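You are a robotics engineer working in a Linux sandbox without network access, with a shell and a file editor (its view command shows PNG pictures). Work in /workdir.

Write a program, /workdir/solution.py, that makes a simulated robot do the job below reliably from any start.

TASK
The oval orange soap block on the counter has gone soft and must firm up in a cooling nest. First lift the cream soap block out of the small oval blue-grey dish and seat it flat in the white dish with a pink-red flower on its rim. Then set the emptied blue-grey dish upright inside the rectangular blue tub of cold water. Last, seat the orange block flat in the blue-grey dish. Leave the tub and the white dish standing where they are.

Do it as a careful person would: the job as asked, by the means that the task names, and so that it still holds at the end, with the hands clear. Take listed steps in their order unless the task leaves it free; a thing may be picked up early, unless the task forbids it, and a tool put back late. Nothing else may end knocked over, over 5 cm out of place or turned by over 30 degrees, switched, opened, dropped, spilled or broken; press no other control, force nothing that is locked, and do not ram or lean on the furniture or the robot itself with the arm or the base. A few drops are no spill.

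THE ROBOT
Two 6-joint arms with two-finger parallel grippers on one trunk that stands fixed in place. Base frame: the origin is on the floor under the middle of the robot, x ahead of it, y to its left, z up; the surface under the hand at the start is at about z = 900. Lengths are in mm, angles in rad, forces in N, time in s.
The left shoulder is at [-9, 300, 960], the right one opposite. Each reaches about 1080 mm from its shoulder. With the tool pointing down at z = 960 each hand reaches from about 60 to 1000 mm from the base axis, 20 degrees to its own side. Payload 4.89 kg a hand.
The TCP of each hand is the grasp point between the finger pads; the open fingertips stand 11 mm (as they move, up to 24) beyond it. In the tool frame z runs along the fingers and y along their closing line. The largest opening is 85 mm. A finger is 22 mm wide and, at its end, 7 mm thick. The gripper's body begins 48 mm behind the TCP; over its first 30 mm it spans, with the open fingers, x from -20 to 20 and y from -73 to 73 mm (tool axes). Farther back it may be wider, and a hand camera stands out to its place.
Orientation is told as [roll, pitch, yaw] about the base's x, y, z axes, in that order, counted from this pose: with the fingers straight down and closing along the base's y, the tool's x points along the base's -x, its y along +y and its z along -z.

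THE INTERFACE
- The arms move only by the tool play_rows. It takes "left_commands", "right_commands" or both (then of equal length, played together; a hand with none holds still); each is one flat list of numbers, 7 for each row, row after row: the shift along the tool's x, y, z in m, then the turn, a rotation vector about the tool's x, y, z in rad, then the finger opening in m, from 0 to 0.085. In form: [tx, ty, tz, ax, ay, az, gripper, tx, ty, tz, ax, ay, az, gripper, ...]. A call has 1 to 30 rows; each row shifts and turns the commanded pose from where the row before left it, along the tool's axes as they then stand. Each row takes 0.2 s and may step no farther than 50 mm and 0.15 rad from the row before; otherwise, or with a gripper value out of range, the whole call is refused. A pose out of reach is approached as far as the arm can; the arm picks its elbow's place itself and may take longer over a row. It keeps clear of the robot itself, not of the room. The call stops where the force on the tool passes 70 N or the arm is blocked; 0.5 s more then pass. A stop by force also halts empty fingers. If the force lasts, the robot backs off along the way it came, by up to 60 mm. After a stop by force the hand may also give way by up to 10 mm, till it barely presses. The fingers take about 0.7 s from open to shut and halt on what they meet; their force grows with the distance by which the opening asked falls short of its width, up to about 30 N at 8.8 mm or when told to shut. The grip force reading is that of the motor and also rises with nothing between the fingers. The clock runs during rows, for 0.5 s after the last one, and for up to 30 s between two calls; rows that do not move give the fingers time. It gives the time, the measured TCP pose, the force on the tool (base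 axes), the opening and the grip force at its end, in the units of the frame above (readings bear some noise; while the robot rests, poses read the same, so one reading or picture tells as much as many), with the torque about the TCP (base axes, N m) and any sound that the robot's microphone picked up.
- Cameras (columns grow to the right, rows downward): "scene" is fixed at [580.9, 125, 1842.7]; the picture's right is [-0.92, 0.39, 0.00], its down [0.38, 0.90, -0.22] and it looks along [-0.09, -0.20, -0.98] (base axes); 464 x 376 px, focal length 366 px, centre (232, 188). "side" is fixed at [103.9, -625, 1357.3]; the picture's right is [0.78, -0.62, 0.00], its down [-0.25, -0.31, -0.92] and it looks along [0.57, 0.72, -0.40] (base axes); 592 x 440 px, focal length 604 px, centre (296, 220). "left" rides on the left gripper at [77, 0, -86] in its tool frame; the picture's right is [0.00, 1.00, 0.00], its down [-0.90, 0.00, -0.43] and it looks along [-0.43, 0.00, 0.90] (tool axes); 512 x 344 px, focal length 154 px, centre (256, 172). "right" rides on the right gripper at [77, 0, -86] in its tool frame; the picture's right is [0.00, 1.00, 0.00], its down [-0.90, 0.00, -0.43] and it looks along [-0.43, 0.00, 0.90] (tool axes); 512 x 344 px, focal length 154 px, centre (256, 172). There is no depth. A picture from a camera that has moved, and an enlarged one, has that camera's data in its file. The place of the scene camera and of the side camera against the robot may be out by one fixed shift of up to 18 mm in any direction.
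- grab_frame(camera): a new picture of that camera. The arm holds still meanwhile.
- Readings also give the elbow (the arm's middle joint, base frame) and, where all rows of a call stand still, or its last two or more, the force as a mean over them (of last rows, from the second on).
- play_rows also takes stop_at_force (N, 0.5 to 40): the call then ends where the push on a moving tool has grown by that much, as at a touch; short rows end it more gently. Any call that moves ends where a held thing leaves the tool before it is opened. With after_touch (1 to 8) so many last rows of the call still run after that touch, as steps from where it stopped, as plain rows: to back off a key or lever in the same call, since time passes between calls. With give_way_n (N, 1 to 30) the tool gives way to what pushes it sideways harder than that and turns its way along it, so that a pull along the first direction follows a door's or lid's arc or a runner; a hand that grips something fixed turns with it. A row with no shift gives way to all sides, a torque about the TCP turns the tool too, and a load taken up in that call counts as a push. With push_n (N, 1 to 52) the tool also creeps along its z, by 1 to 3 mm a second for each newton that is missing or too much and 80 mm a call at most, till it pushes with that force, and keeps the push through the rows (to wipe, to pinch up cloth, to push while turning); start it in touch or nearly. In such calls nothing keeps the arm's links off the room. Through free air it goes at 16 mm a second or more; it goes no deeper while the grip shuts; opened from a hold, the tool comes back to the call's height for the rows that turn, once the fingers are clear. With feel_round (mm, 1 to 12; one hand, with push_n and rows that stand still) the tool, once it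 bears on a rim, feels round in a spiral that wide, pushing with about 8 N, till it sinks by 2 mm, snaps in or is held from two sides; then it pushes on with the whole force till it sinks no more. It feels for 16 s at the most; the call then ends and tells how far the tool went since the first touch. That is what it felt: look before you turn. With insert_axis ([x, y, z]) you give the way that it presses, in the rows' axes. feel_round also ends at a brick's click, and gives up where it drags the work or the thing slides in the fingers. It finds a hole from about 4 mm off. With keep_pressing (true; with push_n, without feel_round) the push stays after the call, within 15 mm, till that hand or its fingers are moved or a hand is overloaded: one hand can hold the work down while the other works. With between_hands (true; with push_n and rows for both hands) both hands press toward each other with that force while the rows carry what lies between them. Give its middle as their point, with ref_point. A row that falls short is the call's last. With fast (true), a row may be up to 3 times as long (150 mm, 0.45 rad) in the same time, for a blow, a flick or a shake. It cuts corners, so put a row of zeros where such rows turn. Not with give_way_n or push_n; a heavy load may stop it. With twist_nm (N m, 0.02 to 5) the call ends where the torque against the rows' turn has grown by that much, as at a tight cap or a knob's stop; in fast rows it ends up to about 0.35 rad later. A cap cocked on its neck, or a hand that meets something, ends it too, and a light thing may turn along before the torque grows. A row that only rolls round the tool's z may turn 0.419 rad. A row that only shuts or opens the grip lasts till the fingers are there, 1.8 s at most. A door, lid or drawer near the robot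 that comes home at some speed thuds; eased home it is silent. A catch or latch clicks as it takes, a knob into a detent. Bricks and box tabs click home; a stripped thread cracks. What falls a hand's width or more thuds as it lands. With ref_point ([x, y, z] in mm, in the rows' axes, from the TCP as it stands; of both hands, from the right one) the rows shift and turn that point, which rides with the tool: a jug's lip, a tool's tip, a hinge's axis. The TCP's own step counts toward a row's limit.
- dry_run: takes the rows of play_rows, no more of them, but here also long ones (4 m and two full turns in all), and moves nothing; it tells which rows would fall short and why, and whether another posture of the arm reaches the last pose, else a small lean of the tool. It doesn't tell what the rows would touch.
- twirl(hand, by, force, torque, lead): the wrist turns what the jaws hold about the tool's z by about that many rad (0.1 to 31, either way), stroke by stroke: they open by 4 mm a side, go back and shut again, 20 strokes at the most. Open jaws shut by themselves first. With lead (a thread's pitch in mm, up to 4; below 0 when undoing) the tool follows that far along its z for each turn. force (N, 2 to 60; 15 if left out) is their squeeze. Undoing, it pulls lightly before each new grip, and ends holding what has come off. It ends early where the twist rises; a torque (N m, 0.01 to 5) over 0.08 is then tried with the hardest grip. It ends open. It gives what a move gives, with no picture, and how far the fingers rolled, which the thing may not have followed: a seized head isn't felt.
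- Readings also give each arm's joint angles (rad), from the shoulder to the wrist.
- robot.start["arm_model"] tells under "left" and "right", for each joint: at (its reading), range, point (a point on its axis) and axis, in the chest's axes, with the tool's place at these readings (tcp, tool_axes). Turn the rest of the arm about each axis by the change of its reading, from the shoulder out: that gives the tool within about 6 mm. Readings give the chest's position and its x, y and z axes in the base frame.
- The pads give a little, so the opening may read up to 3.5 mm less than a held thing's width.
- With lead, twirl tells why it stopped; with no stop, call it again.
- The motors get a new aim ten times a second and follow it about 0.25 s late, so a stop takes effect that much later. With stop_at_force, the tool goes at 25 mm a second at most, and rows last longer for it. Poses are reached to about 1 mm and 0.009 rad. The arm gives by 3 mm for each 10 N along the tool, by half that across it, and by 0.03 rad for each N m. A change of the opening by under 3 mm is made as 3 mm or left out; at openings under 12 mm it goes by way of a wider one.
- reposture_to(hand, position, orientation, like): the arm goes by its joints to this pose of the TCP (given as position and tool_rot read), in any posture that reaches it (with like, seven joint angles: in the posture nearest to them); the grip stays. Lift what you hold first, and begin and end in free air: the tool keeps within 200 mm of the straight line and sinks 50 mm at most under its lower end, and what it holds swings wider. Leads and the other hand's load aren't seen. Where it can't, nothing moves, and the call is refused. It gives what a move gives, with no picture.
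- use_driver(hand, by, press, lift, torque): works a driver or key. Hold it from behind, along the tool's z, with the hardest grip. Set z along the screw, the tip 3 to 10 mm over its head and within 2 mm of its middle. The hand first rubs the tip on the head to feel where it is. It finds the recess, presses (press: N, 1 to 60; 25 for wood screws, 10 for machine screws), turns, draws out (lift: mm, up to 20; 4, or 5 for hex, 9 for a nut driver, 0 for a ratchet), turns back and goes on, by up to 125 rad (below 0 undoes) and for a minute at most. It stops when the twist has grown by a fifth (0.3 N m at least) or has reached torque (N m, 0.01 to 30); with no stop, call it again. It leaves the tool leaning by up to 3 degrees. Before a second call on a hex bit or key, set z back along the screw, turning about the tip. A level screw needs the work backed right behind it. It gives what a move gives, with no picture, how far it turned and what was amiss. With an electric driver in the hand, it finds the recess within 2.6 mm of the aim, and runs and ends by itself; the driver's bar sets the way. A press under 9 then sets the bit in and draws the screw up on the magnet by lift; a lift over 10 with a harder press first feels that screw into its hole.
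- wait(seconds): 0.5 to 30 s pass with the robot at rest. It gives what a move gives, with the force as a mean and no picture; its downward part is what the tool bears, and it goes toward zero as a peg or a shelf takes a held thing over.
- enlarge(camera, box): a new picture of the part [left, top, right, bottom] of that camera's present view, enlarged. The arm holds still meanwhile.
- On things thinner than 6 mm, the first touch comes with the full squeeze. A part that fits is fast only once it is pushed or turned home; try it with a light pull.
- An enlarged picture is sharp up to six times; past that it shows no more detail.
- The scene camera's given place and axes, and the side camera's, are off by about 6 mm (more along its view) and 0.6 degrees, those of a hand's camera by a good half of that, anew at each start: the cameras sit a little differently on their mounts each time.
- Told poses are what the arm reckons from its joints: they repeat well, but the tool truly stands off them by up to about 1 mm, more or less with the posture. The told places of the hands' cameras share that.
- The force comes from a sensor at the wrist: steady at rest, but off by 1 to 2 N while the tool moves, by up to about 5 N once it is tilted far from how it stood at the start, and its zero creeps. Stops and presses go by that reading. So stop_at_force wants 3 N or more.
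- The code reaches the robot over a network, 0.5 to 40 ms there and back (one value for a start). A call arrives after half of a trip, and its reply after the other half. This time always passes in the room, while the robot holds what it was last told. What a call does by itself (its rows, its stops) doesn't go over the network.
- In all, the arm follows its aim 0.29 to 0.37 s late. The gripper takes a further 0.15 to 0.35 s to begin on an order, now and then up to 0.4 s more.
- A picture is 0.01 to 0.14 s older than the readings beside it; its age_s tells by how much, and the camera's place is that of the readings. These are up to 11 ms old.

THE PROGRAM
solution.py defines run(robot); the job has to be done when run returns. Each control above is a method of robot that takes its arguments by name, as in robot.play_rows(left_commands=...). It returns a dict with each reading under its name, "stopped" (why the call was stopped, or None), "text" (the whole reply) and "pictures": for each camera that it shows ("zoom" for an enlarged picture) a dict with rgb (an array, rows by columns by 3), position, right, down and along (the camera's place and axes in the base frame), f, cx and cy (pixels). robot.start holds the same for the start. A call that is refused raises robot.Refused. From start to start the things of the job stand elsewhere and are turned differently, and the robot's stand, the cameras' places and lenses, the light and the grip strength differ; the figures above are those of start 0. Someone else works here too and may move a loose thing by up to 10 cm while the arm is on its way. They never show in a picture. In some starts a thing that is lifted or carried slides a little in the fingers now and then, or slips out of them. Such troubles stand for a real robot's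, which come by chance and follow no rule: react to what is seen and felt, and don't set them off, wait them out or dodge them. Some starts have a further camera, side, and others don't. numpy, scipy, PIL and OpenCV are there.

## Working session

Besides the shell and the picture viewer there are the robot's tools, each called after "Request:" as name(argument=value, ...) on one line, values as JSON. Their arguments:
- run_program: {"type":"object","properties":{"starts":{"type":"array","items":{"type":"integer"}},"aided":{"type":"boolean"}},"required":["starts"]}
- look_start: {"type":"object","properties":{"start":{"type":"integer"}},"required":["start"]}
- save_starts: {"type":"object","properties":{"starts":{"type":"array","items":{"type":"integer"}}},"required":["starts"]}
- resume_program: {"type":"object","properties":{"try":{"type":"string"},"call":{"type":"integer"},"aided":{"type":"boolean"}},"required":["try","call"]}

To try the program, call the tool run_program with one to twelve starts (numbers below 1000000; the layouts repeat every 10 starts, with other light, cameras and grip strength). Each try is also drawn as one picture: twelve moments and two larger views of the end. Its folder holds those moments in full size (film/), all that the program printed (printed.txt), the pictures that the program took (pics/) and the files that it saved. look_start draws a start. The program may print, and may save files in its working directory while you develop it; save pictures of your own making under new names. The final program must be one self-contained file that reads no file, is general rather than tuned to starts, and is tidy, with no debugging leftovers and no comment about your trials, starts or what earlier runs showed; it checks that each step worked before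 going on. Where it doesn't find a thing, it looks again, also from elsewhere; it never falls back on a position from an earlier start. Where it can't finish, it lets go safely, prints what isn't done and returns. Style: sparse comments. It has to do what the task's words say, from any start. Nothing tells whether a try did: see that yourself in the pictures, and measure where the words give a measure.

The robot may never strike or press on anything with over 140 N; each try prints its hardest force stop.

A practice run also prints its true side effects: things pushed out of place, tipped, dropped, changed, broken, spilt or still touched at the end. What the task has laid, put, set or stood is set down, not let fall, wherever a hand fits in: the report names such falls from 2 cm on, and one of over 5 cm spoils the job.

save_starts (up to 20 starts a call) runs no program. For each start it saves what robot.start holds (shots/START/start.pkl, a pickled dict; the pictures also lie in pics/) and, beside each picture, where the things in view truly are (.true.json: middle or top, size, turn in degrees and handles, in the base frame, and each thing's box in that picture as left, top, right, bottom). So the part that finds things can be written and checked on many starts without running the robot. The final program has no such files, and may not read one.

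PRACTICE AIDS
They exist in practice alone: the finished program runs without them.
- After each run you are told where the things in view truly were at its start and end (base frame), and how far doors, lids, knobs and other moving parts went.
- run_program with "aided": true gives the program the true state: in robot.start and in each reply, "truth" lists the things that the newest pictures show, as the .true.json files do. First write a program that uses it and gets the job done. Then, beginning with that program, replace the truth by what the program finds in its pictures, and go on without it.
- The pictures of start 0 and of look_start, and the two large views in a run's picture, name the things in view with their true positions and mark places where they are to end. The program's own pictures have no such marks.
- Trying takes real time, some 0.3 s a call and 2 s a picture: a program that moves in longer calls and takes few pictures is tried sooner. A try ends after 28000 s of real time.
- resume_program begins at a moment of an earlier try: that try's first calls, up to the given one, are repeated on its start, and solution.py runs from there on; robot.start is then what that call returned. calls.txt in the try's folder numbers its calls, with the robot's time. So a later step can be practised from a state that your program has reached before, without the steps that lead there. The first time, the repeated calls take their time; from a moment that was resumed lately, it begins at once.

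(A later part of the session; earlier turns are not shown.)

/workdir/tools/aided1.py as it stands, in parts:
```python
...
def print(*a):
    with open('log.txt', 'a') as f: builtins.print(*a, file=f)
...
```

View /workdir/out/a.png

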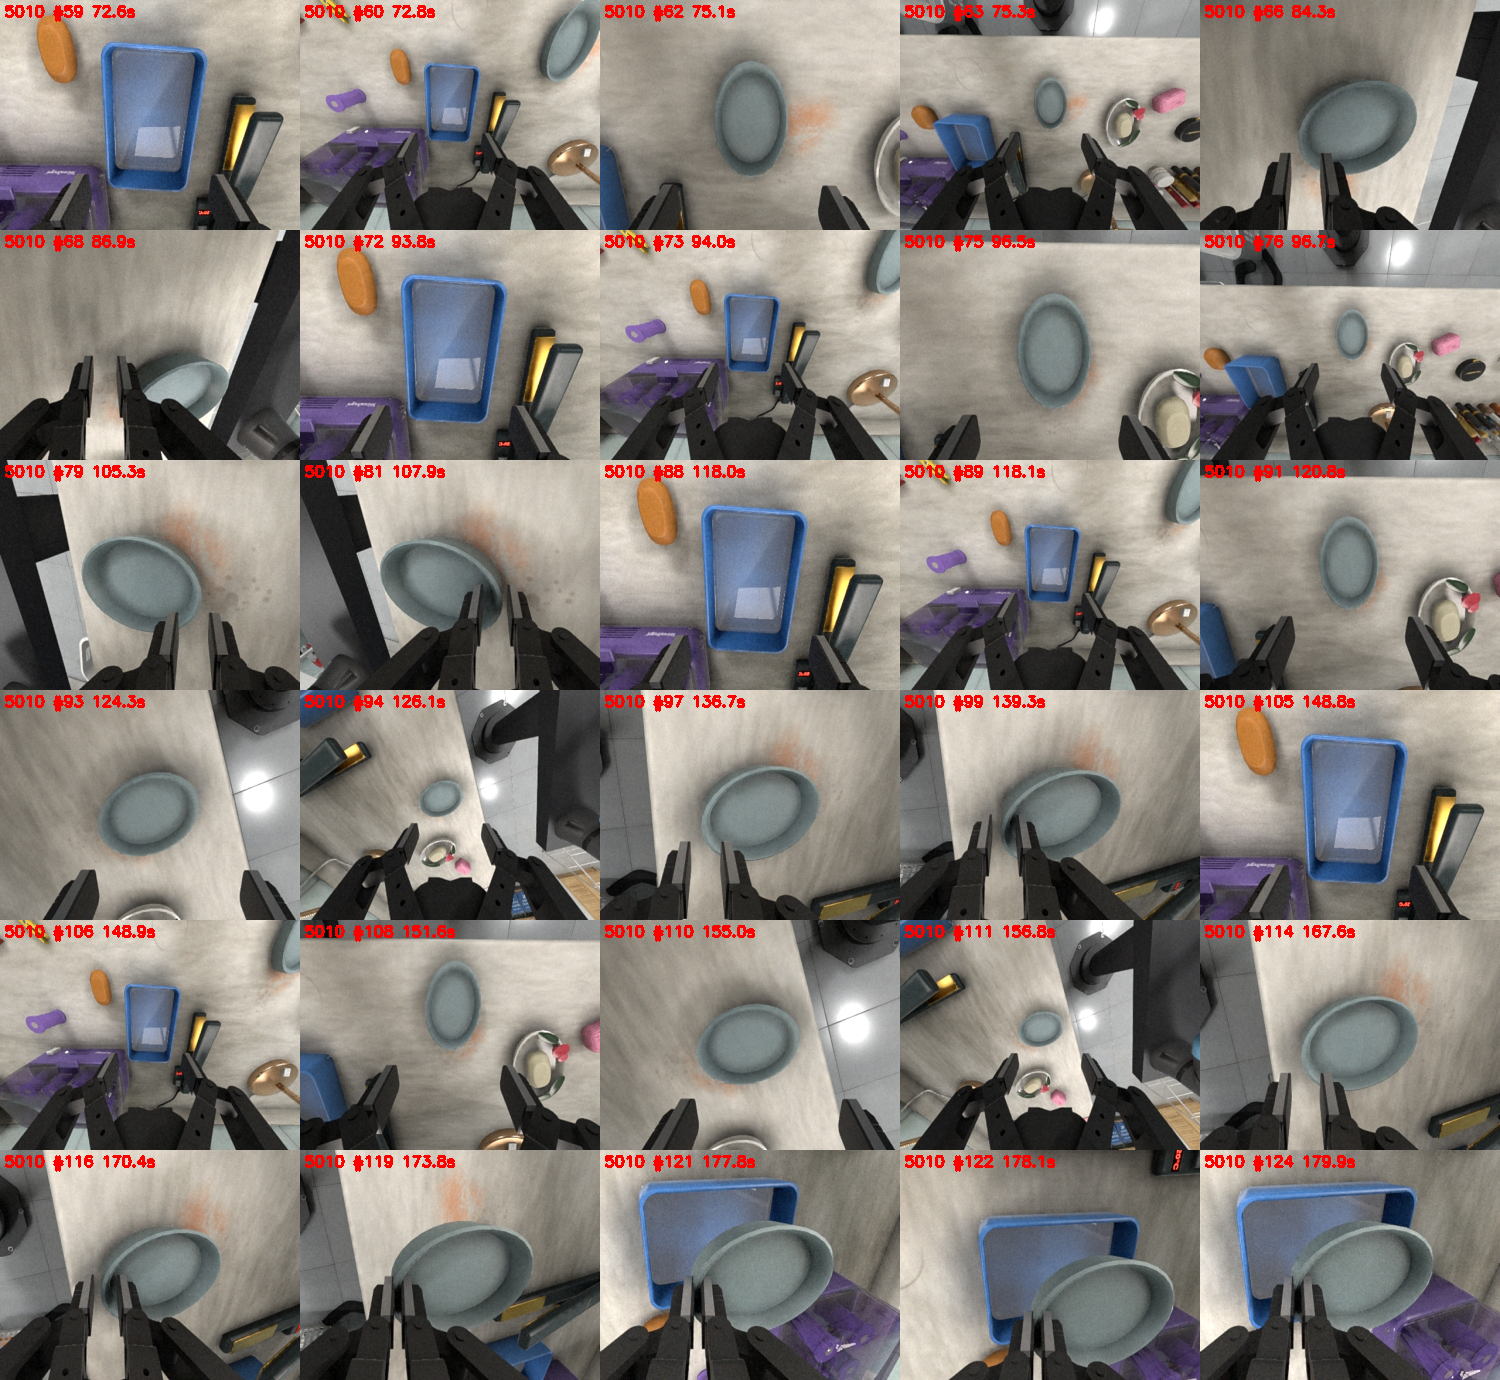

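View /workdir/out/c.png

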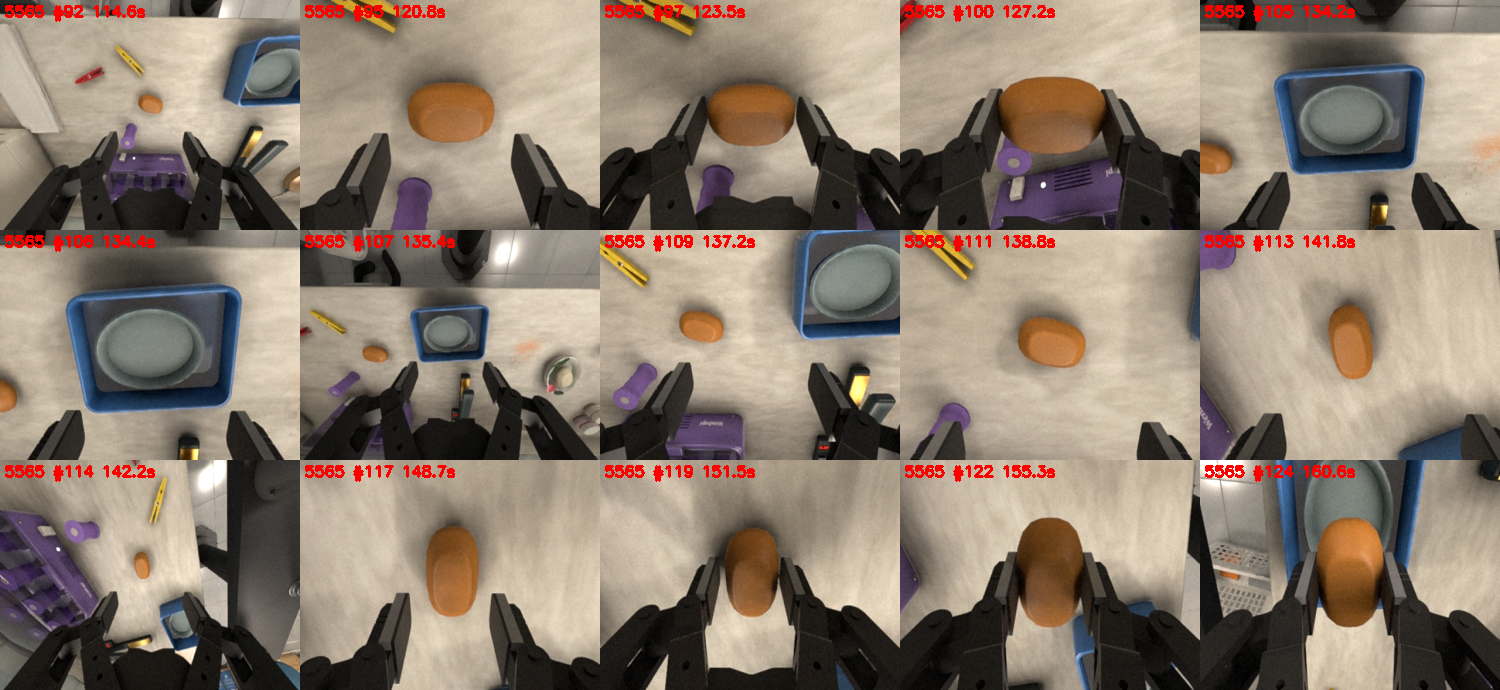

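```bash
cd /workdir && python - <<'EOF'
import cv2,numpy as np
cv2.imwrite('out/m.png',np.vstack([cv2.imread(f'out/{k}.png')[:460] for k in 'bde']))
EOF
cat > solution.py <<'EOF'
def run(robot):
    s = robot.start
    print(s["stopped"], s["right_position"], s["right_force"], s["right_finger_gap"])
EOF
```

```text
(no output)
```

Request:
resume_program(try="032_start5010", call=83)

```text
start 5010: the program ran to its end; ended at 111 s after 0 calls; force stops 0; side effects: none; picture: runs/033_start5010/film.png
truly, at the start (base frame, mm): milk soap bar middle [580.0, 20.0, 929.0], turned 178.0 degrees; flower dish top [631.0, 224.0, 906.0], turned 108.0 degrees; soap dish middle [580.0, 20.0, 914.0], turned 90.0 degrees; tablet tub top [691.0, -216.0, 904.0], turned 177.0 degrees; honey soap bar middle [618.0, -327.0, 915.0], turned 4.0 degrees; grey dish top [580.0, 20.0, 916.0], turned 90.0 degrees; flowered soap dish middle [631.0, 224.0, 912.0], turned 108.0 degrees; make-up sponge middle [569.0, 320.0, 914.0]; clothes peg jaw middle [517.0, -448.0, 905.0], turned to -0.0 degrees (shut 0.0, open 11.0); clothes peg middle [522.0, -452.0, 905.0], turned -130.0 degrees; make-up mirror head middle [869.0, 210.0, 1150.0], turned to 0.0 degrees (shut -35.0, open 35.0); laundry tablet tub middle [691.0, -216.0, 925.0], turned 177.0 degrees; heated roller middle [679.0, -460.0, 929.0], turned -90.0 degrees; make-up mirror switch middle [823.0, 210.0, 925.0], turned to -7.0 degrees (shut -7.0, open 7.0); straightener top arm middle [773.0, -90.0, 945.0], turned to 9.0 degrees (shut 0.0, open 9.0); heated roller middle [802.0, -329.0, 973.0], turned -90.0 degrees
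truly, at the end (base frame, mm): milk soap bar middle [632.0, 224.0, 919.0], turned -160.0 degrees; flower dish top [631.0, 224.0, 906.0], turned 108.0 degrees; soap dish middle [548.0, 63.0, 914.0], turned 91.0 degrees; tablet tub top [691.0, -216.0, 904.0], turned 177.0 degrees; honey soap bar middle [618.0, -327.0, 915.0], turned 4.0 degrees; grey dish top [548.0, 63.0, 916.0], turned 91.0 degrees; flowered soap dish middle [631.0, 224.0, 912.0], turned 108.0 degrees; straightener top arm middle [773.0, -90.0, 945.0], turned to 9.0 degrees (shut 0.0, open 9.0); make-up sponge middle [569.0, 320.0, 914.0]; make-up mirror switch middle [823.0, 210.0, 925.0], turned to -7.0 degrees (shut -7.0, open 7.0); hair straightener middle [790.0, -104.0, 915.0], turned -90.0 degrees; laundry tablet tub middle [691.0, -216.0, 925.0], turned 177.0 degrees; make-up mirror middle [869.0, 210.0, 1025.0], turned -90.0 degrees; mask spatula middle [548.0, 520.0, 902.0], turned -85.0 degrees; make-up mirror head middle [869.0, 210.0, 1150.0], turned to 0.0 degrees (shut -35.0, open 35.0); hair straightener switch middle [877.0, -120.0, 917.0], turned to -7.0 degrees (shut -7.0, open 7.0)
truly, parts that move: clothes peg jaw turns from 0 (shut) to 11 (open) degrees: -0 at the start, -0 to -0 on the way, -0 at the end; make-up mirror head turns from -35 (shut) to 35 (open) degrees: 0 at the start, 0 to 0 on the way, 0 at the end; make-up mirror switch turns from -7 (shut) to 7 (open) degrees: -7 at the start, -7 to -7 on the way, -7 at the end; straightener top arm turns from 0 (shut) to 9 (open) degrees: 9 at the start, 9 to 9 on the way, 9 at the end; face powder compact lid turns from 0 (shut) to 150 (open) degrees: -0 at the start, -0 to -0 on the way, -0 at the end; clothes peg jaw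 turns from 0 (shut) to 11 (open) degrees: -0 at the start, -0 to -0 on the way, -0 at the end; clothes peg jaw turns from 0 (shut) to 11 (open) degrees: -0 at the start, -0 to -0 on the way, -0 at the end; hair straightener switch turns from -7 (shut) to 7 (open) degrees: -7 at the start, -7 to -7 on the way, -7 at the end
stopped in row 5 (right hand): the held thing left the tool; the commanded pose is now the measured one [605.9, 66.1, 994.4] [0.6, 0.8, 0.3] 0.0
```

Request:
resume_program(try="032_start5010", call=101)

```text
start 5010: the program ran to its end; ended at 143 s after 0 calls; force stops 0; side effects: grey dish is still touched; picture: runs/034_start5010/film.png
truly, at the start (base frame, mm): milk soap bar middle [580.0, 20.0, 929.0], turned 178.0 degrees; flower dish top [631.0, 224.0, 906.0], turned 108.0 degrees; soap dish middle [580.0, 20.0, 914.0], turned 90.0 degrees; tablet tub top [691.0, -216.0, 904.0], turned 177.0 degrees; honey soap bar middle [618.0, -327.0, 915.0], turned 4.0 degrees; grey dish top [580.0, 20.0, 916.0], turned 90.0 degrees; flowered soap dish middle [631.0, 224.0, 912.0], turned 108.0 degrees; make-up sponge middle [569.0, 320.0, 914.0]; clothes peg jaw middle [517.0, -448.0, 905.0], turned to -0.0 degrees (shut 0.0, open 11.0); clothes peg middle [522.0, -452.0, 905.0], turned -130.0 degrees; make-up mirror head middle [869.0, 210.0, 1150.0], turned to 0.0 degrees (shut -35.0, open 35.0); laundry tablet tub middle [691.0, -216.0, 925.0], turned 177.0 degrees; heated roller middle [679.0, -460.0, 929.0], turned -90.0 degrees; make-up mirror switch middle [823.0, 210.0, 925.0], turned to -7.0 degrees (shut -7.0, open 7.0); straightener top arm middle [773.0, -90.0, 945.0], turned to 9.0 degrees (shut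 0.0, open 9.0); heated roller middle [802.0, -329.0, 973.0], turned -90.0 degrees
truly, at the end (base frame, mm): milk soap bar middle [632.0, 224.0, 919.0], turned -160.0 degrees; flower dish top [631.0, 224.0, 906.0], turned 108.0 degrees; soap dish middle [545.0, 63.0, 997.0], turned 91.0 degrees; tablet tub top [691.0, -216.0, 904.0], turned 177.0 degrees; honey soap bar middle [618.0, -327.0, 915.0], turned 4.0 degrees; grey dish top [545.0, 63.0, 999.0], turned 91.0 degrees; flowered soap dish middle [631.0, 224.0, 912.0], turned 108.0 degrees; make-up sponge middle [569.0, 320.0, 914.0]; straightener top arm middle [773.0, -90.0, 945.0], turned to 9.0 degrees (shut 0.0, open 9.0); mask spatula middle [548.0, 520.0, 902.0], turned -85.0 degrees; face powder compact lid middle [649.0, 440.0, 915.0], turned to -0.0 degrees (shut 0.0, open 150.0); laundry tablet tub middle [691.0, -216.0, 925.0], turned 177.0 degrees; mixing cup middle [569.0, 590.0, 935.0], turned -90.0 degrees; face powder compact middle [649.0, 440.0, 905.0], turned -78.0 degrees; make-up mirror switch middle [823.0, 210.0, 925.0], turned to -7.0 degrees (shut -7.0, open 7.0); hair straightener middle [790.0, -104.0, 915.0], turned -90.0 degrees
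truly, parts that move: clothes peg jaw turns from 0 (shut) to 11 (open) degrees: -0 at the start, -0 to -0 on the way, -0 at the end; make-up mirror head turns from -35 (shut) to 35 (open) degrees: 0 at the start, 0 to 0 on the way, 0 at the end; make-up mirror switch turns from -7 (shut) to 7 (open) degrees: -7 at the start, -7 to -7 on the way, -7 at the end; straightener top arm turns from 0 (shut) to 9 (open) degrees: 9 at the start, 9 to 9 on the way, 9 at the end; hair straightener switch turns from -7 (shut) to 7 (open) degrees: -7 at the start, -7 to -7 on the way, -7 at the end; roller heater lid turns from 0 (shut) to 100 (open) degrees: -0 at the start, -0 to -0 on the way, -0 at the end; face powder compact lid turns from 0 (shut) to 150 (open) degrees: -0 at the start, -0 to -0 on the way, -0 at the end
None [488.0, 61.3, 1022.2] [-0.7, 0.4, -1.5] 5.5
```

```bash
cd /workdir && cp out/solution_final_b.py solution.py && md5sum solution.py runs/032_start5010/solution.py
```

```text
b54900b8fd089a9ceeadd4393ebd093a  solution.py
b54900b8fd089a9ceeadd4393ebd093a  runs/032_start5010/solution.py
```

View /workdir/out/m.png

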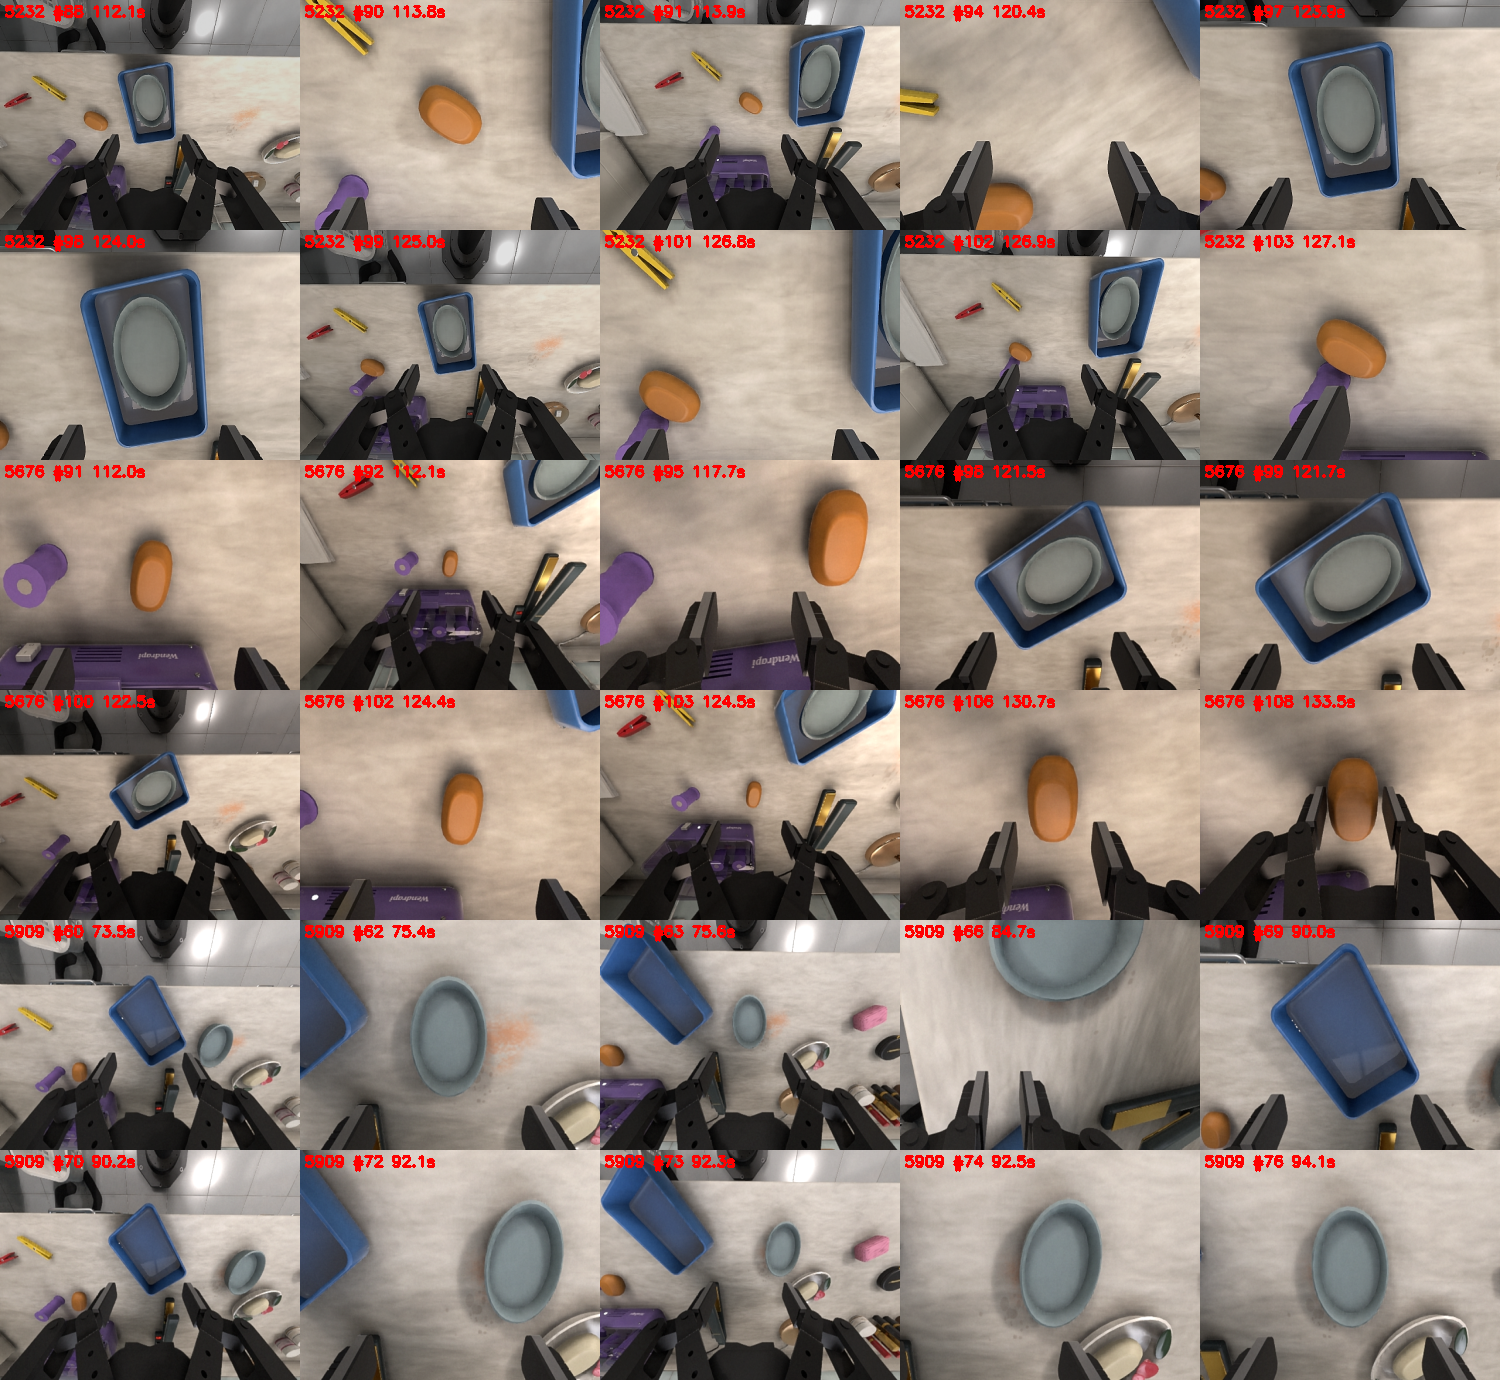

